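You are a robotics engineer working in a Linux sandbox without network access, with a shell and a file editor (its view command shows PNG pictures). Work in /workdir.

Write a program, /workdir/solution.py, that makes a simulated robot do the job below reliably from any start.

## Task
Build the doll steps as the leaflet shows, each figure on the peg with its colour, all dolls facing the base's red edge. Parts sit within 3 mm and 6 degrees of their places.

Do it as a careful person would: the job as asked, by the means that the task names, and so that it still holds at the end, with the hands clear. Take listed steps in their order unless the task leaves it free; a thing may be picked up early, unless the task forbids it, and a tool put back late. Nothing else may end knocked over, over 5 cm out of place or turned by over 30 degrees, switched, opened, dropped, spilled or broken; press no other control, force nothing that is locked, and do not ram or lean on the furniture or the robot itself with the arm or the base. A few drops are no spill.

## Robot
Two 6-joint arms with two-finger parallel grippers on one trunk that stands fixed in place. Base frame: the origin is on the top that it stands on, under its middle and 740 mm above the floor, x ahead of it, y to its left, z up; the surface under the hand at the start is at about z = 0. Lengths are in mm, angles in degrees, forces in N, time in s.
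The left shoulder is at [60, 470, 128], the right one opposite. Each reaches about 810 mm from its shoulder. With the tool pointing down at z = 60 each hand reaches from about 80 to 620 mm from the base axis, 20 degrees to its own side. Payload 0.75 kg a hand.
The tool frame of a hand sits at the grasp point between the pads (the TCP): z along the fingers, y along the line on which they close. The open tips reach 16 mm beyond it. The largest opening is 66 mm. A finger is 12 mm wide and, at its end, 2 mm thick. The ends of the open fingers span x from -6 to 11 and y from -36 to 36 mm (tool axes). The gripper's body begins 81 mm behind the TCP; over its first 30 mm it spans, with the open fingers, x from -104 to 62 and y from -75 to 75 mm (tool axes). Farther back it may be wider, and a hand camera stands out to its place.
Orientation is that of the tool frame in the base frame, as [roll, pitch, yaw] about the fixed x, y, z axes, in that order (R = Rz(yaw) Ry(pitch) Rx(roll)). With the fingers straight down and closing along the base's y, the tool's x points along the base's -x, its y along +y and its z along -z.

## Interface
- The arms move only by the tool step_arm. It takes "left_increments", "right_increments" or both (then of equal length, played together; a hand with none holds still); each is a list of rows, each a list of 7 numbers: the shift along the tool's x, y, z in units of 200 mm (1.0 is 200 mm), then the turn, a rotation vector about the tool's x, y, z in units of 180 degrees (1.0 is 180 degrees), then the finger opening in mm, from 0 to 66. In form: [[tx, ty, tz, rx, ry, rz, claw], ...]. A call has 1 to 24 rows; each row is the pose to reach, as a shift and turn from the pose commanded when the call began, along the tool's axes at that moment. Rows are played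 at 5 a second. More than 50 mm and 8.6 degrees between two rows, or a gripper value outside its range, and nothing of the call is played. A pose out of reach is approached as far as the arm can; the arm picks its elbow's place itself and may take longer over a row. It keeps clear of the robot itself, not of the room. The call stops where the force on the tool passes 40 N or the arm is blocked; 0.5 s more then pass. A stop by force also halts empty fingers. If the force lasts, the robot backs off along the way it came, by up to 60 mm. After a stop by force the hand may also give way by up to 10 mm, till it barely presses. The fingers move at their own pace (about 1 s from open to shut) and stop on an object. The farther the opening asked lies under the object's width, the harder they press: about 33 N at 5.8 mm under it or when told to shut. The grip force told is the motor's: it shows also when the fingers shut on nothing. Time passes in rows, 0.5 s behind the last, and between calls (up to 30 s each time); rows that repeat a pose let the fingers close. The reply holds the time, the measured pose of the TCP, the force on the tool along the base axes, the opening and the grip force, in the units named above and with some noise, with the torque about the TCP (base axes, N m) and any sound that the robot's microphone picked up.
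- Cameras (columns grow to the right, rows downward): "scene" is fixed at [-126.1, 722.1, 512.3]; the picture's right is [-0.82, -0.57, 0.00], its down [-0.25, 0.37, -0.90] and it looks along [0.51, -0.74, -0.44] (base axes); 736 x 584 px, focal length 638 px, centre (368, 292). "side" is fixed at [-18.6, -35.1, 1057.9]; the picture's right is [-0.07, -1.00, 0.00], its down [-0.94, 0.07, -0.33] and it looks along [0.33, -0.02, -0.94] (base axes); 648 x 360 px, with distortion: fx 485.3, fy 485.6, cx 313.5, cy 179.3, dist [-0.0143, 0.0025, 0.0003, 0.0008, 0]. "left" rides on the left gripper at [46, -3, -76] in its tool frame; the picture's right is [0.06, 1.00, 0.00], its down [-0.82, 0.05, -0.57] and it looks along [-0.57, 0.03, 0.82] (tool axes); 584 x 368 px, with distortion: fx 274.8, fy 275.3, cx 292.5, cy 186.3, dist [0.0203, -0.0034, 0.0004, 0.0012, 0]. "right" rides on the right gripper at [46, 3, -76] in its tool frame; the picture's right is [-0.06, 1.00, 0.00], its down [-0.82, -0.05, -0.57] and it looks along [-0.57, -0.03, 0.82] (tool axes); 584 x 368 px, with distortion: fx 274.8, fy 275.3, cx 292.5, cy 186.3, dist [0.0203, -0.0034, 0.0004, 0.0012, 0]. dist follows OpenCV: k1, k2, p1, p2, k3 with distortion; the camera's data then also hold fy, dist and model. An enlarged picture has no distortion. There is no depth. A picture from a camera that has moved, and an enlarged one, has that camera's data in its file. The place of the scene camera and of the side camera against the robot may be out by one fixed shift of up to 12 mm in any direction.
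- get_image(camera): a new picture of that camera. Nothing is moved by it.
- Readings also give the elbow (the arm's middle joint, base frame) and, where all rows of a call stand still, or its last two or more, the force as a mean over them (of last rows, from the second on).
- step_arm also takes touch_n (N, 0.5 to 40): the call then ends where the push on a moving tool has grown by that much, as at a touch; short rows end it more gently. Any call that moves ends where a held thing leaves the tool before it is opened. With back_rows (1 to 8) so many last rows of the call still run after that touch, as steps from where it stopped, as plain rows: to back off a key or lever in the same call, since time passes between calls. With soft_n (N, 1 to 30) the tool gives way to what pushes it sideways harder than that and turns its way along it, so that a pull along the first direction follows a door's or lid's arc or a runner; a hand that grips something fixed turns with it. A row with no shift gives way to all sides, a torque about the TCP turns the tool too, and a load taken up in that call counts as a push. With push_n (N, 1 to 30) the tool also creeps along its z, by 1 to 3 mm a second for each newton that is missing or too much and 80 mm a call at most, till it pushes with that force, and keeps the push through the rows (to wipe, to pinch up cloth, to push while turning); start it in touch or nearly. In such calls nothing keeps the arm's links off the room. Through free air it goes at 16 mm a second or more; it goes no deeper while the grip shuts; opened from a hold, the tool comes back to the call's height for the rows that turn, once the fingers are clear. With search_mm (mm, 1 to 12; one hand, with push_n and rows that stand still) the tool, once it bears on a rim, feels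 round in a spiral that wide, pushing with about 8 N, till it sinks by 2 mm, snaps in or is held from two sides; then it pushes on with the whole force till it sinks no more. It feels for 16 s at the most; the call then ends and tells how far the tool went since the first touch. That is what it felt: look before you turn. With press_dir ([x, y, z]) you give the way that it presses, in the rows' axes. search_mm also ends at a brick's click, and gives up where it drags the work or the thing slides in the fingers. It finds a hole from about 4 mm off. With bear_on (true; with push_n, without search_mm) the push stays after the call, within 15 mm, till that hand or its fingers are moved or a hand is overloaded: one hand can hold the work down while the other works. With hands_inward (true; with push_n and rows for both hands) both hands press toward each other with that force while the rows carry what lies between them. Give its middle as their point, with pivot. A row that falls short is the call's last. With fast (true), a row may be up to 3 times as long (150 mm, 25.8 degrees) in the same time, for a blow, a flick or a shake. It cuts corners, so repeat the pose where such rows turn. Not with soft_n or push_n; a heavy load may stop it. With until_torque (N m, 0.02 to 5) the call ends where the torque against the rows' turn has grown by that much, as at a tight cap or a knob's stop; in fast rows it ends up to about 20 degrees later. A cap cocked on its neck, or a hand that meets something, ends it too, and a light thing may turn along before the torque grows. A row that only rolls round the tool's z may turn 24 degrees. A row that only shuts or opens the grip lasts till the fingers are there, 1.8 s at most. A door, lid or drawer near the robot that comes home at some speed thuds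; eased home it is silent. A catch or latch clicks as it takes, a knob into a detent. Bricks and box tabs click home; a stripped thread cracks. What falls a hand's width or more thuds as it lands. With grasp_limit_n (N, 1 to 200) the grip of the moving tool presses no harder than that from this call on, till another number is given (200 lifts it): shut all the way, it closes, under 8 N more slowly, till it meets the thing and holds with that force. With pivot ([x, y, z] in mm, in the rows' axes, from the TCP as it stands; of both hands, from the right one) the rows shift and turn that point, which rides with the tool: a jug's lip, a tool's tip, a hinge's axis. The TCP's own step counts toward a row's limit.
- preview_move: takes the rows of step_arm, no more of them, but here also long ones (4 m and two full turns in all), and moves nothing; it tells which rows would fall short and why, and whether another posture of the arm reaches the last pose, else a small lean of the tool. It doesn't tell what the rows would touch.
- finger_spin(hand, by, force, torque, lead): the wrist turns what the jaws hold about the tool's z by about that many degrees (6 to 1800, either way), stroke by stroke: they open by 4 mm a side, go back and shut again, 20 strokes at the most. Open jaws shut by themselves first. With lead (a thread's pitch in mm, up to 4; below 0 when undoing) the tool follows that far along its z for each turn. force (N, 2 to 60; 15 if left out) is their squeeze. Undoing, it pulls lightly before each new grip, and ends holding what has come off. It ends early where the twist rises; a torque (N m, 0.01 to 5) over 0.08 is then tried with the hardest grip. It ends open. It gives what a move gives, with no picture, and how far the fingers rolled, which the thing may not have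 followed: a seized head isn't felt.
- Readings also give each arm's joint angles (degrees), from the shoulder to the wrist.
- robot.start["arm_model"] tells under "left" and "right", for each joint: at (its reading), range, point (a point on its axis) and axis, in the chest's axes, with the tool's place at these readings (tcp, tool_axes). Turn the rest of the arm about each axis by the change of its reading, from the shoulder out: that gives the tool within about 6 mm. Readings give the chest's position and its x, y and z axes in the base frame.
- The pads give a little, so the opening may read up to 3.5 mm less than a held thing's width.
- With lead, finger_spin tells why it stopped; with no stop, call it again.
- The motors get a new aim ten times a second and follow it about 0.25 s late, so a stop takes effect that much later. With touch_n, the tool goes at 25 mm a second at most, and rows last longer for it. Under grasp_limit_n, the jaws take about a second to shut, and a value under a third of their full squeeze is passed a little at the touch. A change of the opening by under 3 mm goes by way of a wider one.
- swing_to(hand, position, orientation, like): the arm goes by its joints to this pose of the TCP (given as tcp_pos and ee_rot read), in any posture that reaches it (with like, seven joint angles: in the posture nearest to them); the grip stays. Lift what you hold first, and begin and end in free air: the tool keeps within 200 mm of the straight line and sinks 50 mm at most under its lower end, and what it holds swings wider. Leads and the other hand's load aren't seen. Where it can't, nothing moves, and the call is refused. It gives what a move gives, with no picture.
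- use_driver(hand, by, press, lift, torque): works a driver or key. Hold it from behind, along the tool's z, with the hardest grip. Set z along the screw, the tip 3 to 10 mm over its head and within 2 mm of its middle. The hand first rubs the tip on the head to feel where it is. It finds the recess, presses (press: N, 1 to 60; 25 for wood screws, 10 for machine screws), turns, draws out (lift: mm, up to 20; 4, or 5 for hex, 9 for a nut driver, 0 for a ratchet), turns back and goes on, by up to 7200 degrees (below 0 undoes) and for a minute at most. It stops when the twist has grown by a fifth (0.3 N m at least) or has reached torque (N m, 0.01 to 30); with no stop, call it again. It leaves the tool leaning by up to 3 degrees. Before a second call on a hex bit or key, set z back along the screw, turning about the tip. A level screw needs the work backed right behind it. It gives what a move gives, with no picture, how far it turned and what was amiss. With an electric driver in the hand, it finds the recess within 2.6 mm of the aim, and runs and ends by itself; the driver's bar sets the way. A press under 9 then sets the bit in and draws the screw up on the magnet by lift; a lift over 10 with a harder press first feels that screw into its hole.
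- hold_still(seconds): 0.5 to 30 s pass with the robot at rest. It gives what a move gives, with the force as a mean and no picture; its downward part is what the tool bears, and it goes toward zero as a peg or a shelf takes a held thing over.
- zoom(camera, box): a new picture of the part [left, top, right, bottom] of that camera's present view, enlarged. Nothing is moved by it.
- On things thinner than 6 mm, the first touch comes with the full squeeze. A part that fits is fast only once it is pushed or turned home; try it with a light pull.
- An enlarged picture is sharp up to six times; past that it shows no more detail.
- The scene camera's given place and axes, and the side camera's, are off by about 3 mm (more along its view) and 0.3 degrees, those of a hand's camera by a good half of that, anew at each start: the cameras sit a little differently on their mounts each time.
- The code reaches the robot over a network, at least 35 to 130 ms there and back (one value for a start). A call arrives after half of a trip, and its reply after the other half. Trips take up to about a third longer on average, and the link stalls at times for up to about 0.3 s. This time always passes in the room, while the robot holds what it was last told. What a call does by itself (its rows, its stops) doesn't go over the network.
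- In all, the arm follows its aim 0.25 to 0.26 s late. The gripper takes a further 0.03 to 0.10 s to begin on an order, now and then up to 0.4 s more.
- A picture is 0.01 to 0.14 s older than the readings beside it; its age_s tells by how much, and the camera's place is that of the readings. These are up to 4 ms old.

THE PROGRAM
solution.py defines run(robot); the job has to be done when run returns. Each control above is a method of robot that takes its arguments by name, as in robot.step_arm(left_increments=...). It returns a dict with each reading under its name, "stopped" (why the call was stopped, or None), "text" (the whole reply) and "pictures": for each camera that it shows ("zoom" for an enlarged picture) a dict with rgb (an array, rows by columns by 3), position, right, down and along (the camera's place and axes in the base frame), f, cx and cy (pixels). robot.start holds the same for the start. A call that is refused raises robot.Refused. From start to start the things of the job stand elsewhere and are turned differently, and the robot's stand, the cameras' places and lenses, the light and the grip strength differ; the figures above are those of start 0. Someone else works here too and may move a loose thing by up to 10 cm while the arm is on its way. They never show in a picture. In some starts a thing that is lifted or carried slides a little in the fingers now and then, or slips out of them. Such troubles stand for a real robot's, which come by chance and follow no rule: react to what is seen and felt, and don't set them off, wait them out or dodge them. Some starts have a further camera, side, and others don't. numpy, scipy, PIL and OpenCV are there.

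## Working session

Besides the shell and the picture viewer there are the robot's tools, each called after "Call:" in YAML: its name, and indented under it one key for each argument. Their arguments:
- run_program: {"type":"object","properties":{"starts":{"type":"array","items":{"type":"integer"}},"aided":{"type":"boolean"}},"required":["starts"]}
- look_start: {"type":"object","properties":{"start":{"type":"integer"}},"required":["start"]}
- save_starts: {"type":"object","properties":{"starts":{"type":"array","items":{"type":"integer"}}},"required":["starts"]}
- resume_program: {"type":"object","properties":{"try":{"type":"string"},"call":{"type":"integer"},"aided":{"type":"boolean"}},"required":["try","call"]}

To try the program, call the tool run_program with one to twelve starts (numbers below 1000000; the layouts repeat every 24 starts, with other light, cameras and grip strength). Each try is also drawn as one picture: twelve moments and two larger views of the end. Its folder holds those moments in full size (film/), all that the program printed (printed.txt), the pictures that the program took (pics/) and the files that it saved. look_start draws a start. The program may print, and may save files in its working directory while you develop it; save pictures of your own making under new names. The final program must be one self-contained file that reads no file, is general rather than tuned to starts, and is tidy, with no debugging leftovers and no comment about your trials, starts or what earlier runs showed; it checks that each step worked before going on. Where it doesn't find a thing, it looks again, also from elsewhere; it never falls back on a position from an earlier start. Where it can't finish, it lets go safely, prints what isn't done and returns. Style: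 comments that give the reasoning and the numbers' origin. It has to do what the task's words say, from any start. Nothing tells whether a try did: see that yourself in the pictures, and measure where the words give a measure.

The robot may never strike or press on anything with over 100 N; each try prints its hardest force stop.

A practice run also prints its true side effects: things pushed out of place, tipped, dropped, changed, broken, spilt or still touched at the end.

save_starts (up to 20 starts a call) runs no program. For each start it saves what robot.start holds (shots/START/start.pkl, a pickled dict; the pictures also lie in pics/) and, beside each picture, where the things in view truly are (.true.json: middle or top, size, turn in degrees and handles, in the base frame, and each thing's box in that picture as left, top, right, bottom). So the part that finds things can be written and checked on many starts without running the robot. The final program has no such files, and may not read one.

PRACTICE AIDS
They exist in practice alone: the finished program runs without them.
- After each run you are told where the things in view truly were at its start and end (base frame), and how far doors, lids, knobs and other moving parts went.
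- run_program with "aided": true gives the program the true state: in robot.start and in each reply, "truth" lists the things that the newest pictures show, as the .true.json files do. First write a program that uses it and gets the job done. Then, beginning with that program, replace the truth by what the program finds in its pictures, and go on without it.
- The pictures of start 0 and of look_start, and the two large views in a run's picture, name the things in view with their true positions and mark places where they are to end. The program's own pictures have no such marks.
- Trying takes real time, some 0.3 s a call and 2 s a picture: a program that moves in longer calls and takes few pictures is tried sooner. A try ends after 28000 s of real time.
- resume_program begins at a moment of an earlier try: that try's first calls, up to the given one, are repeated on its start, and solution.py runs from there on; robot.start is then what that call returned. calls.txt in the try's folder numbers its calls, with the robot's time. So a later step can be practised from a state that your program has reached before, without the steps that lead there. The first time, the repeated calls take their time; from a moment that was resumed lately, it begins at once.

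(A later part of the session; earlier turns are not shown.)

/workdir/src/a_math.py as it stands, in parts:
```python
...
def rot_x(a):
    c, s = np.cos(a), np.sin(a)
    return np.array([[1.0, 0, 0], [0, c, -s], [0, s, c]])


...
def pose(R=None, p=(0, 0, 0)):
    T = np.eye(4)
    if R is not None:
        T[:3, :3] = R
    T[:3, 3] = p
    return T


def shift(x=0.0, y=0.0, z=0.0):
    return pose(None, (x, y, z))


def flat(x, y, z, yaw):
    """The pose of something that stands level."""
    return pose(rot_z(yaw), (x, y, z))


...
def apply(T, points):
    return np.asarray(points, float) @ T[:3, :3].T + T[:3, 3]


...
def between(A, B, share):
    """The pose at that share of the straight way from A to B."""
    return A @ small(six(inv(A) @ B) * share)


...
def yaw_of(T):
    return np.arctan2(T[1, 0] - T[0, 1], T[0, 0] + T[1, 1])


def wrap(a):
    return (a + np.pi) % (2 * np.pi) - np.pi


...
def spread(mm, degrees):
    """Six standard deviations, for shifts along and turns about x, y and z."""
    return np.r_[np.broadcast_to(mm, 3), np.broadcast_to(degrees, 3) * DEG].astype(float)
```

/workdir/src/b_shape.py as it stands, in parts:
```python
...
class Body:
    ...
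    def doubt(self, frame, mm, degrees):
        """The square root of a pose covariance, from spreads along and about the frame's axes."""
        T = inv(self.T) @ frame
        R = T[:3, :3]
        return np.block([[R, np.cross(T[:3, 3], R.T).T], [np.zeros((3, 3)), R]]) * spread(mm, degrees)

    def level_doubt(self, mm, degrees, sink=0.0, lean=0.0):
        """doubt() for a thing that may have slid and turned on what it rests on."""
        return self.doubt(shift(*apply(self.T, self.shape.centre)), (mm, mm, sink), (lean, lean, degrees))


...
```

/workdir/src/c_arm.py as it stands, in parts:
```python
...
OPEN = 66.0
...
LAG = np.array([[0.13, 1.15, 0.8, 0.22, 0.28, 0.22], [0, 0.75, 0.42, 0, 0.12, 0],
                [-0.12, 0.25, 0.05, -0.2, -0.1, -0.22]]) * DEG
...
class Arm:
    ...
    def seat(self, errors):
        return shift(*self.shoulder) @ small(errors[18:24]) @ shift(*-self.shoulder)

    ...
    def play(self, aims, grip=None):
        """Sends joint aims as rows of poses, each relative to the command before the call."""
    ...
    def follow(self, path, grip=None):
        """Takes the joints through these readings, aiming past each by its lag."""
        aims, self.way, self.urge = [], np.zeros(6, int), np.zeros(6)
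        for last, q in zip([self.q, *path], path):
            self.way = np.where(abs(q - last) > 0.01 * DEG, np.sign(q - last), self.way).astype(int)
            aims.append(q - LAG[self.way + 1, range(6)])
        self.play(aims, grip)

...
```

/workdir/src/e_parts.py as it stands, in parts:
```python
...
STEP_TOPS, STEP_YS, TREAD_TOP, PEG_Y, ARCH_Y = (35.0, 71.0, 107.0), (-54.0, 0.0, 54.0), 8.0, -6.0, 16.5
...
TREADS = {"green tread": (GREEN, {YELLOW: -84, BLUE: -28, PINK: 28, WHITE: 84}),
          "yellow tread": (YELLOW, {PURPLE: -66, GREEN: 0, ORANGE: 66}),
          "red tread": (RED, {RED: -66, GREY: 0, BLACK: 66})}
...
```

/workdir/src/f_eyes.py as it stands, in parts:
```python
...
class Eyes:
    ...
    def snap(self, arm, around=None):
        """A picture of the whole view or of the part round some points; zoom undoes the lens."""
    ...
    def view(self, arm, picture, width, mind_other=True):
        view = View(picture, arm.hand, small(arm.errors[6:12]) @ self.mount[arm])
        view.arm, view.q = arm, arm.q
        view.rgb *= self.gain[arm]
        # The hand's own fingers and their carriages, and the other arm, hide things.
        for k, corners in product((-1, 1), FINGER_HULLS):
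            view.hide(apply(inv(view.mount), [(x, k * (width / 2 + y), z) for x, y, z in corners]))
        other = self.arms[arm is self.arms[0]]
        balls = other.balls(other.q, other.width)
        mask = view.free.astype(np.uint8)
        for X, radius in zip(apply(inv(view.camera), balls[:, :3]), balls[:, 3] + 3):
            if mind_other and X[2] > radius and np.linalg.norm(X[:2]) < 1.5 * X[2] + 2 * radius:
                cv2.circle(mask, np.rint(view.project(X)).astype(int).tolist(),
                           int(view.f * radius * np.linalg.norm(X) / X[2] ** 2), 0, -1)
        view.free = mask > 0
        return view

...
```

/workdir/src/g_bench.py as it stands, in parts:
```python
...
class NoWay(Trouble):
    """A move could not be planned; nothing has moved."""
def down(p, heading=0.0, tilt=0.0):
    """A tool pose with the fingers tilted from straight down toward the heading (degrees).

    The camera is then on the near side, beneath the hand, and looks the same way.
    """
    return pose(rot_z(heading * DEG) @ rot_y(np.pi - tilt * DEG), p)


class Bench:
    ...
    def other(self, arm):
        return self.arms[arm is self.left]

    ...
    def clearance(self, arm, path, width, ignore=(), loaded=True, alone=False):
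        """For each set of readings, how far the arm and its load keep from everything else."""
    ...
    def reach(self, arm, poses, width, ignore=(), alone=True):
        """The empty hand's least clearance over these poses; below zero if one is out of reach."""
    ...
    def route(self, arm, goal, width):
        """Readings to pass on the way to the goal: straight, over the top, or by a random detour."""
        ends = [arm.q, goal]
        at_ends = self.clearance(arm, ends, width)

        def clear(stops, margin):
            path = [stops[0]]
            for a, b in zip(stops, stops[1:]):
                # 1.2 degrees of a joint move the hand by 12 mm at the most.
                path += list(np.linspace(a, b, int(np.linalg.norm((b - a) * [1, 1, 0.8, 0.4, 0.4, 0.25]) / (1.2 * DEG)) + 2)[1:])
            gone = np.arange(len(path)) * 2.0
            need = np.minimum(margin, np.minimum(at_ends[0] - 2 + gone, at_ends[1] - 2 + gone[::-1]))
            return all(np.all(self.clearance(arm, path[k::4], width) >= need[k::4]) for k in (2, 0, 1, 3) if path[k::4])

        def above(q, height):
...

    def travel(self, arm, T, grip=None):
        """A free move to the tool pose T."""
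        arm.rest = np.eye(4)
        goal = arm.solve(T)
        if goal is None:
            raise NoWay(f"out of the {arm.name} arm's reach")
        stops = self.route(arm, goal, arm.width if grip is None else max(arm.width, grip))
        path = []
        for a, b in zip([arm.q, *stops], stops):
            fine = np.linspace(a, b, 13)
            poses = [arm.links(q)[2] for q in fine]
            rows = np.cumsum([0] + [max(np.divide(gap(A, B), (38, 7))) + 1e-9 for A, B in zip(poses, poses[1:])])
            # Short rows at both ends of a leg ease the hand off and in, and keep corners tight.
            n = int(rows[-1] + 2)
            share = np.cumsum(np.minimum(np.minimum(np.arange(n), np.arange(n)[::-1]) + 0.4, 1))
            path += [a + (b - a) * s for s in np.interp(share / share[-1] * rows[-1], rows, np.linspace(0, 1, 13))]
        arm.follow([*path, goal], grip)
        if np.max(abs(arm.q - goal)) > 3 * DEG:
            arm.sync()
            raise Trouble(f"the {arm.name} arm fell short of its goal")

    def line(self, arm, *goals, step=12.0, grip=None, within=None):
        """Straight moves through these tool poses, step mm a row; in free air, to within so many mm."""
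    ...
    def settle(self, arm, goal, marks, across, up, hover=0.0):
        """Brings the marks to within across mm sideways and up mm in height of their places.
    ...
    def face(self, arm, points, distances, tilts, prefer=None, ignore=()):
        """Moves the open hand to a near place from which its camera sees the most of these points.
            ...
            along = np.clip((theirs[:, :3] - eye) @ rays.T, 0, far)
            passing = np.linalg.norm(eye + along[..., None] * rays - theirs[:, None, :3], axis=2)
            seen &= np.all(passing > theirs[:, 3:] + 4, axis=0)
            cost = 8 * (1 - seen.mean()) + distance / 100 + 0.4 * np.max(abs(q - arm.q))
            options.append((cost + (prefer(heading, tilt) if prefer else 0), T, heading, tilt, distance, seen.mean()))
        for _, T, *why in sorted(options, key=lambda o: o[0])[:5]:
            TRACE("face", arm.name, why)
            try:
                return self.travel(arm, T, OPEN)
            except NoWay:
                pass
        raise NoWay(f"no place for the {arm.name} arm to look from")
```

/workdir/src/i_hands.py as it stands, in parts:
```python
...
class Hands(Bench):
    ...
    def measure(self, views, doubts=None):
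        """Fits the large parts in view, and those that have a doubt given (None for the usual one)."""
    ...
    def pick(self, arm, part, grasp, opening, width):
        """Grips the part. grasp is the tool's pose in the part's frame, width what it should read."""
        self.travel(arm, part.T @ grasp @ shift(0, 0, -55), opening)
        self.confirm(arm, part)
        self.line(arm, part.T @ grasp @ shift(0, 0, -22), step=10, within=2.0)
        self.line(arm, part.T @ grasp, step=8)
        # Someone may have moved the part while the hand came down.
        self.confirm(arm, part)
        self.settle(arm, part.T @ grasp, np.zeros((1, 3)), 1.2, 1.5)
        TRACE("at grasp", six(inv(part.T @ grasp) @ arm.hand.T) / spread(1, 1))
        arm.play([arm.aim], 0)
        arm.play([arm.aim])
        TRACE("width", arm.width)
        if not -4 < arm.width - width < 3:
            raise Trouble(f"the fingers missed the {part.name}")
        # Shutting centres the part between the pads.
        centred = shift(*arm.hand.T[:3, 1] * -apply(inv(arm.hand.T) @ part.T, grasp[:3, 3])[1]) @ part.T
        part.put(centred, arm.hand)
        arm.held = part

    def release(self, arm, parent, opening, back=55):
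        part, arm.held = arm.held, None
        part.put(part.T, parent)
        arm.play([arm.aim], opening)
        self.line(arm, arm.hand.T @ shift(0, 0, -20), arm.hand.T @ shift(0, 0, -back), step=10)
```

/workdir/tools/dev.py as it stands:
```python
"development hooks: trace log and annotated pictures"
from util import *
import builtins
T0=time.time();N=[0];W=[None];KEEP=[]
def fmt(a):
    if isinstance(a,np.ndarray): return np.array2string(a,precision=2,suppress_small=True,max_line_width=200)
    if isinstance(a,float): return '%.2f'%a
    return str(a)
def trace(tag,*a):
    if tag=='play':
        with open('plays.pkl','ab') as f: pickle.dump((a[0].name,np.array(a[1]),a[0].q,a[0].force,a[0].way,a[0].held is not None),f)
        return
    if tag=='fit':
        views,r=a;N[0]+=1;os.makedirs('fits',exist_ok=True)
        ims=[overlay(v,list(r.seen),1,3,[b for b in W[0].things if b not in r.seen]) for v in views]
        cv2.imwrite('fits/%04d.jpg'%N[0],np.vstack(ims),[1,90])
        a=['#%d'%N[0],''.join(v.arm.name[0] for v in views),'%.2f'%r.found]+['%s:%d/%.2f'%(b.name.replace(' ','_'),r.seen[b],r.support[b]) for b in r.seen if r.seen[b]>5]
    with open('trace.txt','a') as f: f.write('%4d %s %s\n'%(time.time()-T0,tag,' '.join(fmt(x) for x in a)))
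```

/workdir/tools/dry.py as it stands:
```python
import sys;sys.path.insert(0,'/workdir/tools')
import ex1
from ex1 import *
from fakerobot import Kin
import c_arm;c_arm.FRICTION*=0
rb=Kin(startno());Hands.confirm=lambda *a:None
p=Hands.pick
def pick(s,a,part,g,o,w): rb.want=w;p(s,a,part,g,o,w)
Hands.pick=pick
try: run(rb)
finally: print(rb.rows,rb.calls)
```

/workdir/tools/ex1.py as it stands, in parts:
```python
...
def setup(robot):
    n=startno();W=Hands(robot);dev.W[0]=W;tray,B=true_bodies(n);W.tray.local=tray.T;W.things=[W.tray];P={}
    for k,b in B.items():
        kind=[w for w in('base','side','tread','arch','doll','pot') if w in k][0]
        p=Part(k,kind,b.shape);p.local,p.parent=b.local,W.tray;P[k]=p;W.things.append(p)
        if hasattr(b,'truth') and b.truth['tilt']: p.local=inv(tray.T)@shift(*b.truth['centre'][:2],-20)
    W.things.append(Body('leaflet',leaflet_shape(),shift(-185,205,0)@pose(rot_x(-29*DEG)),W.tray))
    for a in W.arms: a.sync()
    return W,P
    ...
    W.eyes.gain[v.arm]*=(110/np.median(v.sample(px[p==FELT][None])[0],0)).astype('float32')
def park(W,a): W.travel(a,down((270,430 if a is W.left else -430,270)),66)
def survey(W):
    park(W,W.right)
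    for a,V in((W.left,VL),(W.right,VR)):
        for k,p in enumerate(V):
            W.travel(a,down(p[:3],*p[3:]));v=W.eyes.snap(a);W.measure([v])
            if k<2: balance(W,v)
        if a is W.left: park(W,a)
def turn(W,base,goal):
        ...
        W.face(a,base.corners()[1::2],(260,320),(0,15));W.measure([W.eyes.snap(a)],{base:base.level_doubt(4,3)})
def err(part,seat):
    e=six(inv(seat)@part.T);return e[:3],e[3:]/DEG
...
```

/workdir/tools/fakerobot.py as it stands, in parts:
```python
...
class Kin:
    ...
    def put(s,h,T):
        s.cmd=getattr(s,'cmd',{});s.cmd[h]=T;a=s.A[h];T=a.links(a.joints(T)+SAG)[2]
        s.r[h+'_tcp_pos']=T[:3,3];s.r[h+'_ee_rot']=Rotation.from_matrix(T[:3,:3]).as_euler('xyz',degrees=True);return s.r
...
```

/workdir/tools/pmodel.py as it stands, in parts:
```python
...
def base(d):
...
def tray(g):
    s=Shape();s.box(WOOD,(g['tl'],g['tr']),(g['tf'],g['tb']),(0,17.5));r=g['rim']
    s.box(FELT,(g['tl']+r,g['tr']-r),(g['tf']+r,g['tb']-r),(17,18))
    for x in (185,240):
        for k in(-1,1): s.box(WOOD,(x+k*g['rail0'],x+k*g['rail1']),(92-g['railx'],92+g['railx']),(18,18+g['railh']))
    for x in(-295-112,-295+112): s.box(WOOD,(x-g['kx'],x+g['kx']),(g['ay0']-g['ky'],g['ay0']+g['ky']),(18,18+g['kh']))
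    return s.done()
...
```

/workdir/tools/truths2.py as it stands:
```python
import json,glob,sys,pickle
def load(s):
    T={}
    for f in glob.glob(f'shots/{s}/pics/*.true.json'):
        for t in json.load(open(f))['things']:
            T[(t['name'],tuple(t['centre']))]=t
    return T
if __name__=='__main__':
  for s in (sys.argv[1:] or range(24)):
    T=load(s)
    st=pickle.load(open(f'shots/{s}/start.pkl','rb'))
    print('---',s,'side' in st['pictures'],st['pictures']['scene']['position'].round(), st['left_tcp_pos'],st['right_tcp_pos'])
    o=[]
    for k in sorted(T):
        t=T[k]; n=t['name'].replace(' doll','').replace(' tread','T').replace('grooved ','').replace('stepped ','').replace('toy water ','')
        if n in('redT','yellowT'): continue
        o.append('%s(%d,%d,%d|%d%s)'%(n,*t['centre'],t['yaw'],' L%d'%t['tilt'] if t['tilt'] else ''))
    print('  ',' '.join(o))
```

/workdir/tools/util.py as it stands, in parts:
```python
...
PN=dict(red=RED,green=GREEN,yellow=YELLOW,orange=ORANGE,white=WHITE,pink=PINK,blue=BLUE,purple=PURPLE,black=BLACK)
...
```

```bash
cd /workdir; export OMP_NUM_THREADS=1; python3 - <<'E'
p='src/i_hands.py';s=open(p).read()
s+='''
    def insert(self, arm, part, seat, depth, marks, across):
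        """Lowers the held part by depth mm into its joint, with both cameras on it.

        seat() is where the part belongs. marks are the places (part frame) that have to meet,
        to within across mm. Tells whether the part went in.
        """
        watcher = self.other(arm)

        def hand(height):
            return shift(0, 0, height) @ seat() @ inv(part.local)

        def height():
            return (apply(part.T, marks) - apply(seat(), marks))[:, 2].max()

        def sight():
            points = np.vstack([apply(seat(), marks), apply(part.T, marks)])
            points = np.vstack([points + np.array(d) for d in product((-22, 22), (-22, 22), (-5, 25))])
            self.measure([self.eyes.snap(arm), self.eyes.snap(watcher, points)], {part: None})
            TRACE("err", part.name, six(inv(seat()) @ part.T) / spread(1, 1))
            return np.linalg.norm((apply(part.T, marks) - apply(seat(), marks))[:, :2], axis=1).max()

        sight()
        for attempt in range(4):
            self.line(arm, hand(depth + 12), hand(depth + 5), step=6)
            for _ in range(3):
                sight()
                before = arm.q
                self.settle(arm, hand(depth), apply(part.local, marks), across, 1.5, hover=4.0)
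                if arm.q is before:
                    break
            # The shoulder alone takes the part past the rim; from there the joint guides it.
            lever = np.linalg.norm((arm.hand.T[:3, 3] - arm.shoulder)[:2])
            drop = (height() - depth + 3) / lever
            arm.follow([arm.q + np.eye(6)[1] * drop * share for share in (0.3, 0.6, 0.8, 1)])
            TRACE("entered", six(inv(seat()) @ part.T) / spread(1, 1), arm.force)
            self.line(arm, hand(-1), step=2.5)
            sight()
            if height() < 0.5 * depth:
                return True
            TRACE("BLOCKED")
            self.line(arm, shift(0, 0, 12) @ arm.hand.T, step=5)
        return False
'''
open(p,'w').write(s)
p='src/g_bench.py';s=open(p).read()
s=s.replace('''        stops = self.route(arm, goal, arm.width if grip is None else max(arm.width, grip))
''','''        width, other = arm.width if grip is None else max(arm.width, grip), self.other(arm)
        try:
            stops = self.route(arm, goal, width)
        except NoWay:
            if not pushy or other.held:
                raise
            self.park(other, False)
            stops = self.route(arm, goal, width)
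''').replace('''    def travel(self, arm, T, grip=None):
        """A free move to the tool pose T."""''','''    def park(self, arm, pushy=True):
        self.travel(arm, down((270, arm.shoulder[1] * 0.92, 270)), OPEN, pushy)

    def travel(self, arm, T, grip=None, pushy=True):
        """A free move to the tool pose T; if pushy, the other arm makes way when it has to."""''').replace("return self.travel(arm, T, OPEN)","return self.travel(arm, T, OPEN, False)")
s=s.replace('''        at_ends = self.clearance(arm, ends, width)
''','''        at_ends = self.clearance(arm, ends, width)
        if at_ends[1] < 0:
            raise NoWay(f"no room for the {arm.name} arm")
''')
open(p,'w').write(s)

p='tools/dev.py';s=open(p).read()
s=s.replace("        a=['#%d'","""        with open('keep.pkl','ab') as f: pickle.dump((N[0],[(v.arm.name,cv2.imencode('.png',np.clip(v.rgb/v.gain,0,255).round().astype('uint8'))[1],v.gain,v.f,v.c,v.camera,cv2.imencode('.png',v.free.astype('uint8'))[1],v.hand.T,v.arm.width) for v in views],{b.name:b.T for b in W[0].things},[x.held.name for x in W[0].arms if x.held]),f)
        a=['#%d'""")
open(p,'w').write(s)
p='src/f_eyes.py';s=open(p).read()
s=s.replace("        view.arm, view.q = arm, arm.q\n","        view.arm, view.q = arm, arm.q\n        view.gain = self.gain[arm].copy(); TRACE\n")
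open(p,'w').write(s)

p='tools/ex1.py';s=open(p).read()
a=s.index("def err(")
s=s[:a].replace("def park(W,a): W.travel(a,down((270,430 if a is W.left else -430,270)),66)","def park(W,a): W.park(a)")+'''def put(W,a,part,G,op,wd,seat,depth,marks,watch,parent,op2,tol):
  for k in range(2):
    try:
        W.pick(a,part,G,op,wd)
        W.line(a,shift(0,0,12)@a.hand.T,shift(0,0,35)@a.hand.T,step=6)
        W.measure([W.eyes.snap(a)],{part:part.doubt(a.hand.T,(2,1,2),(3,3,1))});TRACE('inhand',six(part.local@G)/spread(1,1))
        W.travel(a,shift(*seat()[:3,1]*(-8 if part.kind=='tread' else 0))@shift(0,0,depth+25)@seat()@inv(part.local))
        pts=apply(seat(),marks);pts=np.vstack([pts+[0,0,depth],pts+[0,0,depth+10]])
        try: W.face(W.other(a),pts,(170,210,260),(20,35,50),watch,[part])
        except NoWay as e: TRACE('nowatch',e)
        ok=W.insert(a,part,seat,depth,marks,tol);TRACE('INSERT',part.name,ok)
        W.release(a,parent,op2);part.put(seat(),parent)
        W.measure([W.eyes.snap(a),W.eyes.snap(W.other(a))],{part:part.doubt(part.T,2,2)});TRACE('final',six(inv(seat())@part.T)/spread(1,1));part.seated=True
        return
    except Trouble as e:
        TRACE('TROUBLE',part.name,e);W.measure([W.eyes.snap(a)])
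        if a.held: a.held=None;part.put(home,W.tray) if 0 else None
        a.play([a.aim],op);W.line(a,a.hand.T@shift(0,0,-60));part.put(part.home,W.tray)
        W.measure([W.eyes.snap(a)],{part:part.level_doubt(8,0 if part.figure else 4)})
def run(robot):
    W,P=setup(robot);survey(W);L,R=W.arms;base=P['base'];K=W.tray.T
    turn(W,base,flat(K[0,3]-15,K[1,3]-np.clip(K[1,3],-12,12),18,-30*DEG))
    for p in P.values(): p.home=p.T
    S=sorted([P['side1'],P['side2']],key=lambda s:-s.T[1,3])
    for s,k in zip(S,(-1,1)):
        put(W,R,s,down((0,15,55),90,22),24,9,lambda:base.T@shift(k*112,0,11),9,np.array([(0,-81,0),(0,81,0)]),lambda h,t:0,base,22,.5)
        park(W,L)
    park(W,R)
    for i,nm in enumerate(TREADS):
        put(W,L,P[nm],down((0,0,11),0,20)@pose(rot_x((5 if i==0 else 0)*DEG*SGN)),66,52,lambda:between(S[0].T,S[1].T,.5)@shift(0,STEP_YS[i],STEP_TOPS[i]),12,np.array([(x,-6,0) for x in(-112,112)]),lambda h,t:abs(h-60)/40,base,62,.7)
        park(W,R)
    put(W,L,P['arch'],down((0,0,94),0,25),26,8,lambda:P['red tread'].T@shift(0,16.5,8),7,np.array([(x,0,-7) for x in(-112,112)]),lambda h,t:abs(h-60)/40,base,26,.7)
    park(W,L)
    for nm in list(TREADS)[::-1]:
      for c,x in list(TREADS[nm][1].items())[::-1]:
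        d=P['toy water pot'] if c==GREY else P[[k for k in PN if PN[k]==c][0]+' doll'];seat=lambda:P[nm].T@shift(x,-6,8)
        if d.T[2,3]<-5: continue
        op,wd,h=(46,33,20) if c==GREY else (38,19.3,50)
        for az,tl,off in product((0,15,-15,30,-30),(25,32,18),(0,30,-30,60,-60)):
            G=down((0,0,h),90+az,tl)
            d.local=d.local@flat(0,0,0,np.arctan2(*(d.T[:3,3]-R.shoulder)[1::-1])-np.pi/2+(off-az)*DEG-yaw_of(d.T))
            if W.reach(R,[d.T@G,d.T@G@shift(0,0,-55),shift(0,0,45)@d.T@G],op,[d])>3 and W.reach(R,[seat()@G,seat()@G@shift(0,0,-55),shift(0,0,35)@seat()@G],op-8,[d])>3: break
        else: TRACE('skip',d.name);continue
        TRACE('doll',d.name,az,tl,off,'yawoff',wrap(d.truth['yaw']*DEG-yaw_of(d.T))/DEG);d.home=d.T
        put(W,R,d,G,op,wd,seat,8,np.zeros((1,3)),lambda h,t:abs(h+30)/60,base,op-8,.6)
    park(W,R);park(W,L)
SGN=np.sign(-(down((0,0,0),0,20)@pose(rot_x(.1))@shift(0,0,-90))[1,3])
'''
open(p,'w').write(s)
p='tools/dry.py';s=open(p).read();s=s.replace("import c_arm;c_arm.FRICTION*=0","import c_arm;c_arm.LAG[:]=c_arm.LAG[1].copy()");open(p,'w').write(s)
E
cat > solution.py <<'E'
import sys
sys.path.insert(0,'/workdir/tools')
from ex1 import *
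E
cd /tmp/t_start38; rm -rf *; time python3 /workdir/tools/dry.py 2>&1 | tail; grep -E "TROUBLE|INSERT|skip|doll |nowatch|face" trace.txt | grep -v err | cut -c1-120
```

```text
841 108
Traceback (most recent call last):
  File "/workdir/tools/dry.py", line 10, in <module>
    try: run(rb)
         ~~~^^^^
  File "/workdir/tools/ex1.py", line 89, in run
    TRACE('doll',d.name,az,tl,off,'yawoff',wrap(d.truth['yaw']*DEG-yaw_of(d.T))/DEG);d.home=d.T
                                                ^^^^^^^
AttributeError: 'Part' object has no attribute 'truth'
   3 face right [90, 15, 260, np.float64(0.75)]
   4 face left [-60, 50, 210, np.float64(1.0)]
   6 INSERT side1 True
   7 face left [-30, 50, 210, np.float64(1.0)]
   8 face left [-15, 50, 210, np.float64(1.0)]
   9 face left [0, 50, 210, np.float64(1.0)]
  10 face left [-75, 35, 260, np.float64(1.0)]
  11 INSERT side2 True
  13 face right [60, 50, 260, np.float64(1.0)]
  15 INSERT green tread True
  16 face right [60, 50, 260, np.float64(1.0)]
  18 INSERT yellow tread True
  20 face right [60, 50, 260, np.float64(1.0)]
  22 INSERT red tread True
  23 face right [60, 50, 210, np.float64(1.0)]
  25 INSERT arch True
real	0m27.632s
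user	0m25.994s
sys	0m0.286s
```

```bash
cd /workdir; export OMP_NUM_THREADS=1; sed -i "s/p.local,p.parent=b.local,W.tray;P\[k\]=p/p.local,p.parent,p.truth=b.local,W.tray,getattr(b,'truth',None);P[k]=p/" tools/ex1.py; sed -i '1i import os;os.environ["OMP_NUM_THREADS"]=os.environ["OPENBLAS_NUM_THREADS"]="1"' tools/ex1.py;  cd /tmp/t_start38; rm -rf *; time python3 /workdir/tools/dry.py 2>&1 | tail; grep -E "TROUBLE|INSERT|skip|doll |nowatch|face" trace.txt | grep -v -E "err|fit" | cut -c1-120 | tail -32; cd /workdir; python3 tools/truths2.py 14 22 0
```

```text
1490 204
  10 INSERT side2 True
  12 face right [60, 50, 260, np.float64(1.0)]
  13 INSERT green tread True
  15 face right [60, 50, 260, np.float64(1.0)]
  16 INSERT yellow tread True
  18 face right [60, 50, 260, np.float64(1.0)]
  19 INSERT red tread True
  20 face right [60, 50, 210, np.float64(1.0)]
  22 INSERT arch True
  23 doll black doll 0 25 0 yawoff 168.24
  24 face left [-30, 50, 260, np.float64(1.0)]
  26 INSERT black doll True
  27 skip toy water pot
  27 doll red doll 0 25 0 yawoff -89.19
  27 face left [-30, 50, 210, np.float64(1.0)]
  30 INSERT red doll True
  31 doll orange doll 0 25 60 yawoff -179.89
  32 face left [-105, 50, 260, np.float64(0.0)]
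  35 INSERT orange doll True
  36 doll green doll 0 25 0 yawoff -3.98
  36 face left [-45, 35, 260, np.float64(1.0)]
  40 INSERT green doll True
  41 skip purple doll
  41 doll white doll 0 25 0 yawoff 4.53
  41 face left [-30, 50, 260, np.float64(1.0)]
  44 INSERT white doll True
  45 doll pink doll 0 25 0 yawoff 142.62
  46 face left [-45, 50, 260, np.float64(1.0)]
  49 INSERT pink doll True
  50 doll blue doll 0 25 0 yawoff -16.60
  50 face left [-45, 50, 210, np.float64(1.0)]
  53 INSERT blue doll True
--- 14 True [382. 880. 405.] [331.5, 120.1, 232.4] [325.2, -136.5, 232.7]
   black(249,-269,53|125) blue(330,-453,30|-103) green(431,-418,48|-86) greenT(395,293,35|-90) base(329,-2,28|-90) orange(135,-317,30|-146) pink(530,-286,30|74) purple(153,-10,30|-69) red(553,-68,35|-140) side(421,-242,78|-90) side(421,-187,78|-90) pot(164,-88,30|29) white(145,-142,30|-10) yellow(233,-438,25|-172 L66)
--- 22 True [-573.  873.  696.] [328.7, 128.2, 256.4] [334.7, -111.2, 232.2]
   black(155,-179,35|107) blue(483,-291,48|-123) green(143,-370,30|138) greenT(402,308,35|-91) base(334,13,28|-91) orange(495,-372,48|19) pink(341,-438,30|-116) purple(174,-41,30|169) red(265,-368,53|-159) side(424,-228,78|-91) side(424,-173,78|-91) pot(119,-244,13|-82 L104) white(311,-292,48|-156) yellow(465,-130,48|48)
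--- 0 True [-126.  722.  512.] [342.3, 81.8, 232.1] [293.0, -198.5, 299.5]
   black(130,-149,35|120) blue(248,-283,48|-171) green(157,-197,12|64 L98) greenT(411,298,35|-90) base(342,3,28|-90) orange(509,26,48|-141) pink(465,-418,48|-117) purple(319,-422,48|-26) red(187,-462,35|-176) side(432,-238,78|-90) side(433,-183,78|-90) pot(124,-231,13|-96 L104) white(148,-77,30|142) yellow(185,59,30|30)
real	0m55.206s
user	0m54.143s
sys	0m0.227s
```

Call:
run_program:
  starts: [14,22,38,46]

```text
start 14: the program ran to its end; ended at 585 s after 487 calls; force stops 0; side effects: none; picture: runs/014_start14/film.png
truly, at the start (base frame, mm): grooved base middle [329.0, -2.0, 28.0], turned -90.0 degrees; stepped side middle [421.0, -187.0, 78.0], turned -90.0 degrees; stepped side middle [421.0, -242.0, 78.0], turned -90.0 degrees; green tread middle [395.0, 293.0, 35.0], turned -90.0 degrees; yellow doll middle [233.0, -438.0, 25.0], turned -172.0 degrees; blue doll middle [330.0, -453.0, 30.0], turned -103.0 degrees; pink doll middle [530.0, -286.0, 30.0], turned 74.0 degrees; white doll middle [145.0, -142.0, 30.0], turned -10.0 degrees; yellow tread middle [227.0, 293.0, 35.0], turned -90.0 degrees; purple doll middle [153.0, -10.0, 30.0], turned -69.0 degrees; green doll middle [431.0, -418.0, 48.0], turned -86.0 degrees; orange doll middle [135.0, -317.0, 30.0], turned -146.0 degrees; red tread middle [311.0, 293.0, 35.0], turned -90.0 degrees; red doll middle [553.0, -68.0, 35.0], turned -140.0 degrees; toy water pot middle [164.0, -88.0, 30.0], turned 29.0 degrees; black doll middle [249.0, -269.0, 53.0], turned 125.0 degrees
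truly, at the end (base frame, mm): grooved base middle [319.0, 4.0, 28.0], turned -32.0 degrees; stepped side middle [224.0, 64.0, 89.0], turned -32.0 degrees; stepped side middle [414.0, -54.0, 89.0], turned -32.0 degrees; green tread middle [291.0, -40.0, 73.0], turned -32.0 degrees; yellow doll middle [234.0, -438.0, 25.0], turned -169.0 degrees; blue doll middle [264.0, -31.0, 103.0], turned -49.0 degrees; pink doll middle [311.0, -60.0, 103.0], turned 111.0 degrees; white doll middle [359.0, -90.0, 103.0], turned -29.0 degrees; yellow tread middle [320.0, 5.0, 109.0], turned -32.0 degrees; purple doll middle [150.0, -15.0, 30.0], turned -74.0 degrees; green doll middle [317.0, 0.0, 139.0], turned -36.0 degrees; orange doll middle [135.0, -317.0, 30.0], turned -146.0 degrees; red tread middle [348.0, 51.0, 145.0], turned -32.0 degrees; red doll middle [289.0, 81.0, 180.0], turned -121.0 degrees; toy water pot middle [164.0, -88.0, 30.0], turned 29.0 degrees; black doll middle [401.0, 11.0, 180.0], turned 136.0 degrees

start 22: the program ran to its end; ended at 614 s after 510 calls; force stops 0; side effects: none; picture: runs/014_start22/film.png
truly, at the start (base frame, mm): grooved base middle [334.0, 13.0, 28.0], turned -91.0 degrees; stepped side middle [424.0, -173.0, 78.0], turned -91.0 degrees; stepped side middle [424.0, -228.0, 78.0], turned -91.0 degrees; green tread middle [402.0, 308.0, 35.0], turned -91.0 degrees; yellow doll middle [465.0, -130.0, 48.0], turned 48.0 degrees; blue doll middle [483.0, -291.0, 48.0], turned -123.0 degrees; pink doll middle [341.0, -438.0, 30.0], turned -116.0 degrees; white doll middle [311.0, -292.0, 48.0], turned -156.0 degrees; yellow tread middle [234.0, 309.0, 35.0], turned -91.0 degrees; purple doll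 middle [174.0, -41.0, 30.0], turned 169.0 degrees; green doll middle [143.0, -370.0, 30.0], turned 138.0 degrees; orange doll middle [495.0, -372.0, 48.0], turned 19.0 degrees; red tread middle [318.0, 308.0, 35.0], turned -91.0 degrees; red doll middle [265.0, -368.0, 53.0], turned -159.0 degrees; toy water pot middle [119.0, -244.0, 13.0], turned -82.0 degrees; black doll middle [155.0, -179.0, 35.0], turned 107.0 degrees
truly, at the end (base frame, mm): grooved base middle [324.0, 5.0, 28.0], turned -31.0 degrees; stepped side middle [228.0, 64.0, 89.0], turned -31.0 degrees; stepped side middle [420.0, -52.0, 89.0], turned -31.0 degrees; green tread middle [296.0, -41.0, 73.0], turned -31.0 degrees; yellow doll middle [222.0, -2.0, 103.0], turned 66.0 degrees; blue doll middle [269.0, -31.0, 103.0], turned -88.0 degrees; pink doll middle [341.0, -438.0, 30.0], turned -116.0 degrees; white doll middle [365.0, -89.0, 103.0], turned -133.0 degrees; yellow tread middle [324.0, 6.0, 109.0], turned -31.0 degrees; purple doll middle [174.0, -41.0, 30.0], turned 169.0 degrees; green doll middle [143.0, -370.0, 30.0], turned 138.0 degrees; orange doll middle [377.0, -34.0, 139.0], turned 65.0 degrees; red tread middle [353.0, 52.0, 145.0], turned -31.0 degrees; red doll middle [293.0, 82.0, 180.0], turned -128.0 degrees; toy water pot middle [119.0, -244.0, 13.0], turned -82.0 degrees; black doll middle [155.0, -179.0, 35.0], turned 107.0 degrees

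start 38: the program crashed; ended at 48 s after 26 calls; force stops 0; side effects: doll base is still touched; picture: runs/014_start38/film.png
truly, at the start (base frame, mm): grooved base middle [329.0, -2.0, 28.0], turned -90.0 degrees; stepped side middle [421.0, -187.0, 78.0], turned -90.0 degrees; stepped side middle [421.0, -242.0, 78.0], turned -90.0 degrees; green tread middle [395.0, 293.0, 35.0], turned -90.0 degrees; yellow doll middle [233.0, -438.0, 25.0], turned -172.0 degrees; blue doll middle [330.0, -453.0, 30.0], turned -103.0 degrees; pink doll middle [530.0, -286.0, 30.0], turned 74.0 degrees; white doll middle [145.0, -142.0, 30.0], turned -10.0 degrees; yellow tread middle [227.0, 293.0, 35.0], turned -90.0 degrees; purple doll middle [153.0, -10.0, 30.0], turned -69.0 degrees; green doll middle [431.0, -418.0, 48.0], turned -86.0 degrees; orange doll middle [135.0, -317.0, 30.0], turned -146.0 degrees; red tread middle [311.0, 293.0, 35.0], turned -90.0 degrees; red doll middle [553.0, -68.0, 35.0], turned -140.0 degrees; toy water pot middle [164.0, -88.0, 30.0], turned 29.0 degrees; black doll middle [249.0, -269.0, 53.0], turned 125.0 degrees
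truly, at the end (base frame, mm): grooved base middle [387.0, -10.0, 28.0], turned -89.0 degrees; stepped side middle [421.0, -187.0, 78.0], turned -90.0 degrees; stepped side middle [421.0, -242.0, 78.0], turned -90.0 degrees; green tread middle [395.0, 293.0, 35.0], turned -90.0 degrees; yellow doll middle [233.0, -438.0, 25.0], turned -172.0 degrees; blue doll middle [330.0, -453.0, 30.0], turned -103.0 degrees; pink doll middle [530.0, -286.0, 30.0], turned 74.0 degrees; white doll middle [145.0, -142.0, 30.0], turned -10.0 degrees; yellow tread middle [227.0, 293.0, 35.0], turned -90.0 degrees; purple doll middle [153.0, -10.0, 30.0], turned -69.0 degrees; green doll middle [431.0, -418.0, 48.0], turned -86.0 degrees; orange doll middle [135.0, -317.0, 30.0], turned -146.0 degrees; red tread middle [311.0, 293.0, 35.0], turned -90.0 degrees; red doll middle [553.0, -68.0, 35.0], turned -140.0 degrees; toy water pot middle [164.0, -88.0, 30.0], turned 29.0 degrees; black doll middle [249.0, -269.0, 53.0], turned 126.0 degrees
Traceback (most recent call last):
  File "/workdir/tools/ex1.py", line 68, in run
    turn(W,base,flat(K[0,3]-15,K[1,3]-np.clip(K[1,3],-12,12),18,-30*DEG))
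    ~~~~^^^^^^^^^^^^^^^^^^^^^^^^^^^^^^^^^^^^^^^^^^^^^^^^^^^^^^^^^^^^^^^^^
  File "/workdir/tools/ex1.py", line 41, in turn
    W.pick(a,base,G,15,11)
    ~~~~~~^^^^^^^^^^^^^^^^
  File "/workdir/src/i_hands.py", line 58, in pick
    self.confirm(arm, part)
    ~~~~~~~~~~~~^^^^^^^^^^^
  File "/workdir/src/i_hands.py", line 49, in confirm
    raise Trouble(f"the {part.name} is not where it was")
c_arm.Trouble: the base is not where it was

start 46: the program ran to its end; ended at 636 s after 551 calls; force stops 0; side effects: none; picture: runs/014_start46/film.png
truly, at the start (base frame, mm): grooved base middle [334.0, 13.0, 28.0], turned -91.0 degrees; stepped side middle [424.0, -173.0, 78.0], turned -91.0 degrees; stepped side middle [424.0, -228.0, 78.0], turned -91.0 degrees; green tread middle [402.0, 308.0, 35.0], turned -91.0 degrees; yellow doll middle [465.0, -130.0, 48.0], turned 48.0 degrees; blue doll middle [483.0, -291.0, 48.0], turned -123.0 degrees; pink doll middle [341.0, -438.0, 30.0], turned -116.0 degrees; white doll middle [311.0, -292.0, 48.0], turned -156.0 degrees; yellow tread middle [234.0, 309.0, 35.0], turned -91.0 degrees; purple doll middle [174.0, -41.0, 30.0], turned 169.0 degrees; green doll middle [143.0, -370.0, 30.0], turned 138.0 degrees; orange doll middle [495.0, -372.0, 48.0], turned 19.0 degrees; red tread middle [318.0, 308.0, 35.0], turned -91.0 degrees; red doll middle [265.0, -368.0, 53.0], turned -159.0 degrees; toy water pot middle [119.0, -244.0, 13.0], turned -82.0 degrees; black doll middle [155.0, -179.0, 35.0], turned 107.0 degrees
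truly, at the end (base frame, mm): grooved base middle [326.0, 7.0, 28.0], turned -31.0 degrees; stepped side middle [230.0, 65.0, 89.0], turned -31.0 degrees; stepped side middle [422.0, -51.0, 89.0], turned -31.0 degrees; green tread middle [299.0, -39.0, 73.0], turned -31.0 degrees; yellow doll middle [224.0, -1.0, 103.0], turned 65.0 degrees; blue doll middle [272.0, -30.0, 103.0], turned -88.0 degrees; pink doll middle [341.0, -438.0, 30.0], turned -116.0 degrees; white doll middle [367.0, -88.0, 103.0], turned -134.0 degrees; yellow tread middle [326.0, 6.0, 109.0], turned -31.0 degrees; purple doll middle [267.0, 35.0, 139.0], turned 152.0 degrees; green doll middle [143.0, -370.0, 30.0], turned 138.0 degrees; orange doll middle [380.0, -33.0, 139.0], turned 65.0 degrees; red tread middle [354.0, 53.0, 145.0], turned -31.0 degrees; red doll middle [295.0, 83.0, 180.0], turned -128.0 degrees; toy water pot middle [119.0, -244.0, 13.0], turned -82.0 degrees; black doll middle [155.0, -179.0, 35.0], turned 107.0 degrees
```

```bash
cd /workdir; for s in 14 22 46; do echo "== $s"; grep -E "TROUBLE|INSERT|skip|BLOCKED|nowatch| final|inhand|at grasp|width" runs/014_start$s/trace.txt | cut -c1-110 | awk '{ $1=""; printf "%s |", $0; if ($2=="final"||$2=="TROUBLE"||$2=="skip") print "" }' | sed 's/  */ /g;s/at grasp/G/;s/width/w/;s/INSERT//' ; done
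```

```text
== 14
 G [ 0.68 0.71 -0.6 -0.03 0.1 0.2 ] | w 10.90 | at grasp [-0.53 -0.22 0.36 -0. -0.13 -0.01] | width 8.00 | inhand [-0.19 -0.26 -1.8 -0.22 0.17 0.08] |  side1 True | final [ 0.35 -0.11 0.92 0.43 -0.21 -0.07] |
 G [ 0.51 0.98 -0.56 -0.01 -0.22 -0.07] | w 8.00 | inhand [-0.05 -0.07 2.81 -0.01 0.07 -0.27] |  side2 True | final [ 0.07 1.38 1.39 0.73 -0.56 -0.21] |
 G [-1.6 0.24 -0.8 -0.23 0.19 -0.08] | w 51.20 | inhand [ 2.5 0.05 0.17 0.26 -0.26 -0.48] |  green tread True | final [ 0.09 0.05 0.38 -0.78 -0.59 -0.21] |
 G [-0.88 1.01 -1.23 -0.29 0.07 1.11] | w 51.20 | inhand [ 1.02 -0.72 2.55 0.46 -0.12 -1.11] |  yellow tread True | final [-0.06 -0.09 0.57 -0.55 -0.3 0.13] |
 G [ 0.13 1. -0.98 -0.54 -0.07 -0.11] | w 50.90 | inhand [-0.9 -0.87 -0.26 0.27 -0.37 0.04] |  red tread True | final [ 0.27 0.03 0.29 -0.84 -0.38 -0.23] |
 G [-0.92 0.43 -1.16 0.12 0.46 0.75] | w 7.00 | inhand [-0.23 -1.52 2.84 -0.26 -1.25 -0.57] |  arch True | final [ 0.52 0.01 -0.4 0.2 0.1 0.09] |
 G [-0.74 0.06 0.07 0.05 -0.35 -0.06] | w 18.90 | inhand [ 1.37 1.11 -1.89 0.54 -1. 0. ] |  black doll True | final [-0.11 0.18 0.08 0.67 -0.14 0.01] |
 skip toy water pot |
 G [-0.77 1.32 0.21 0.16 -0.21 -0.35] | w 18.90 | inhand [ 1.16 1.04 -0.75 -0.27 -0.55 0.26] |  red doll True | final [-0.07 0.21 0.12 0.44 0.1 -0.03] |
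 TROUBLE orange doll the orange doll is not where it was |
 TROUBLE orange doll the orange doll is not where it was |
 G [ 0.27 0.72 -0.99 -0.14 0.19 0.03] | w 19.20 | inhand [ 1.81 0.92 0.04 0.75 -0.65 0.17] |  green doll True | final [0.15 0.42 0.04 0.54 0.13 0.02] |
 skip purple doll |
 G [-0.44 -0.02 -0.35 -0.19 -0.28 -0.06] | w 19.20 | inhand [ 0.71 0.67 -1.31 -0.12 -1. 0.16] | nowatch no place for the left arm to look from |  white doll True | final [ 0.29 0.28 0.1 0.6 0.01 -0.04] |
 G [ 0.77 0.4 1.21 -0.06 0.2 0.26] | w 18.90 | inhand [-1.62 0.98 -1.08 0.15 -0.63 -0.2 ] |  pink doll True | final [-0.65 0.09 0.3 0.43 0.24 -0.04] |
 G [-0.19 0.21 -0.34 -0. 0.19 -0.09] | w 18.90 | inhand [-0.07 1.04 -1.32 0.17 -1.24 0.18] |  blue doll True | final [-0.05 0.28 0.12 0.71 0.04 -0.02] |
== 22
 G [-0.97 1.23 -1.47 -0.76 -0.53 0.19] | w 10.90 | at grasp [ 1.19 -0.37 0.14 0.08 -0.01 0.19] | width 8.40 | inhand [-1.63 0.37 -1.14 0.29 -0.09 -0.35] |  side1 True | final [-0.04 0.9 0.85 0.12 0.07 -0.25] |
 G [ 0.58 0.2 -0.79 -0.03 -0.05 -0.21] | w 8.40 | inhand [-0.82 0.08 0.06 -0.06 -0.36 0.07] |  side2 True | final [ 0.3 1.11 0.95 0.46 -0.24 -0.58] |
 G [-0.97 2.4 -3.29 -0.74 -0.32 -0.93] | w 51.50 | inhand [1.43 0.84 2.23 0.11 0.15 1.36] |  green tread True | final [ 0.05 -0.69 0.51 -0.71 -0.82 0.11] |
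 G [-1.03 1.03 -0.71 -0.75 -0.17 0.17] | w 51.00 | inhand [ 0.97 -0. 0.27 0.24 0.01 0.13] |  yellow tread True | final [-0.54 0.05 0.82 -0.49 -0.06 0.12] |
 G [-0.65 1.18 -1.24 -0.14 0.19 -0.17] | w 51.00 | inhand [ 0.42 -0.08 0.95 0.25 -0.31 0.2 ] |  red tread True | final [ 0.09 0.13 0.64 -0.66 -0.3 0.05] |
 G [ 0.02 -0.62 0.45 0.15 0.38 0.21] | w 6.70 | inhand [ 0.18 -0.9 0.37 -0.48 -1.1 -0.15] |  arch True | final [ 0.09 -0.1 -0.25 0.18 -0.01 -0.17] |
 TROUBLE black doll the black doll is not where it was |
 TROUBLE black doll the black doll is not where it was |
 G [ 0.17 0.2 -0.77 0.13 -0.01 -0.45] | w 19.00 | inhand [-1.11 1.68 -1.05 -0.24 -1.33 0.4 ] |  red doll True | final [0.07 0.15 0.06 0.33 0.07 0.04] |
 G [ 0.19 -0.01 0.53 -0.24 0.23 0.03] | w 19.00 | inhand [-0.34 1.82 -0.26 0.26 -0.5 0. ] |  orange doll True | final [-0.13 0.15 -0.18 0.57 -0.15 -0.03] |
 skip green doll |
 TROUBLE purple doll the purple doll is not where it was |
 TROUBLE purple doll the purple doll is not where it was |
 G [-0.03 -0.23 -0.65 0.11 0.11 -0.1 ] | w 19.30 | inhand [-0.03 1.21 -0.29 -0.5 -0.75 0.02] |  white doll True | final [-0.26 0.41 0.06 0.83 0.04 -0.01] |
 TROUBLE pink doll the pink doll is not where it was |
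 TROUBLE pink doll the pink doll is not where it was |
 G [-0.5 -0.69 -0.38 0.16 0.12 -0.14] | w 19.00 | inhand [ 1.48 1.66 -0.35 -0.06 -0.73 0.25] |  blue doll True | final [ 0.18 0.22 0.3 0.71 -0.13 0.01] |
 G [ 0.05 -0.41 0.31 0.13 0.06 0.12] | w 19.00 | inhand [ 0.56 1.85 -1.22 -0.15 -0.39 -0.13] |  yellow doll True | final [ 0.03 0.33 0.37 0.72 -0.02 -0.01] |
== 46
 G [ 0.49 0.52 -0.39 -0.22 -0.12 -0.48] | w 10.80 | at grasp [ 0.28 0.36 1.13 -0.04 -0.01 0.13] | width 8.40 | inhand [-0.99 0.82 -1.92 0.66 0.1 -0.43] |  side1 True | final [ 0.12 0.81 0.78 0.38 -0.52 -0.06] |
 G [ 0.38 -0.47 -0.13 0.12 -0.18 -0.15] | w 8.00 | inhand [-0.94 0.52 -0.41 0.15 -0.37 0.01] | BLOCKED | BLOCKED |  side2 True | final [-0.1 1.43 1.27 0.51 -0.3 -0.2 ] |
 G [-0.5 1.21 -1.28 -0.09 -0.26 -0.48] | w 51.40 | inhand [ 1.04 2.29 0.85 -0.18 0.08 -0.05] |  green tread True | final [-0.09 0.02 0.5 -0.63 -0.7 -0.37] |
 G [ 0.72 0.12 -0.07 -0.08 0.22 0.17] | w 51.10 | inhand [-0.9 1.24 -0.48 0.16 -0.43 -0.22] |  yellow tread True | final [-0.29 -0.48 0.64 -0.43 -0.34 -0.18] |
 G [ 0.85 -0. -0.48 -0.08 0.17 0.27] | w 51.10 | inhand [-0.59 1.25 0.61 0.31 -0.37 -0.31] |  red tread True | final [ 0.24 -0.19 0.52 -0.77 -0.39 -0.21] |
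 G [1.08 0.14 0.68 0.05 0.45 0.18] | w 6.60 | inhand [-0.24 0.28 -0.74 0.19 -1.18 0.03] |  arch True | final [-0.23 -0.65 -0.3 -0.21 0.05 -0.32] |
 TROUBLE black doll the black doll is not where it was |
 TROUBLE black doll the black doll is not where it was |
 G [-0.44 0.29 -0.65 -0.19 -0.32 -0.1 ] | w 19.20 | inhand [ 0.6 1.66 -0.41 -0.06 -0.66 -0.01] |  red doll True | final [-0.38 0.18 0.04 0.37 0.2 0.06] |
 G [ 0.02 0.1 -0.51 -0.25 0.18 -0.2 ] | w 18.90 | inhand [ 0.19 1.59 0.62 -0.39 -0.4 -0.17] |  orange doll True | final [-0.12 0.52 -0.23 0.33 -0.11 -0.03] |
 skip green doll |
 G [ 0.36 0.27 0.46 -0.22 -0.24 0.1 ] | w 19.20 | inhand [ 1.13 1.44 -2.31 -0.33 -1.22 -0.05] |  purple doll True | final [ 0.12 0.4 0.13 0.46 -0. -0.02] |
 G [ 0.43 -0.3 0.83 0.26 0.25 0.05] | w 19.20 | inhand [ 0.55 1.23 -0.96 -0.37 -0.81 0.09] |  white doll True | final [ 0.08 0.46 0.12 0.71 -0.22 -0.02] |
 TROUBLE pink doll the pink doll is not where it was |
 TROUBLE pink doll the pink doll is not where it was |
 G [-0.37 -0.78 0.44 0.15 -0.07 -0.03] | w 19.20 | inhand [ 1.16 1.41 -1.16 -0.56 -0.48 0.17] |  blue doll True | final [ 0.24 0.25 0.19 0.68 -0.03 -0.01] |
 G [ 0.19 -0.71 1.11 0.04 0.09 -0. ] | w 19.20 | inhand [ 0.79 1.81 -2.13 -0.24 -0.63 0.06] |  yellow doll True | final [-0.13 0.4 0.22 0.48 -0.19 -0.04] |
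```

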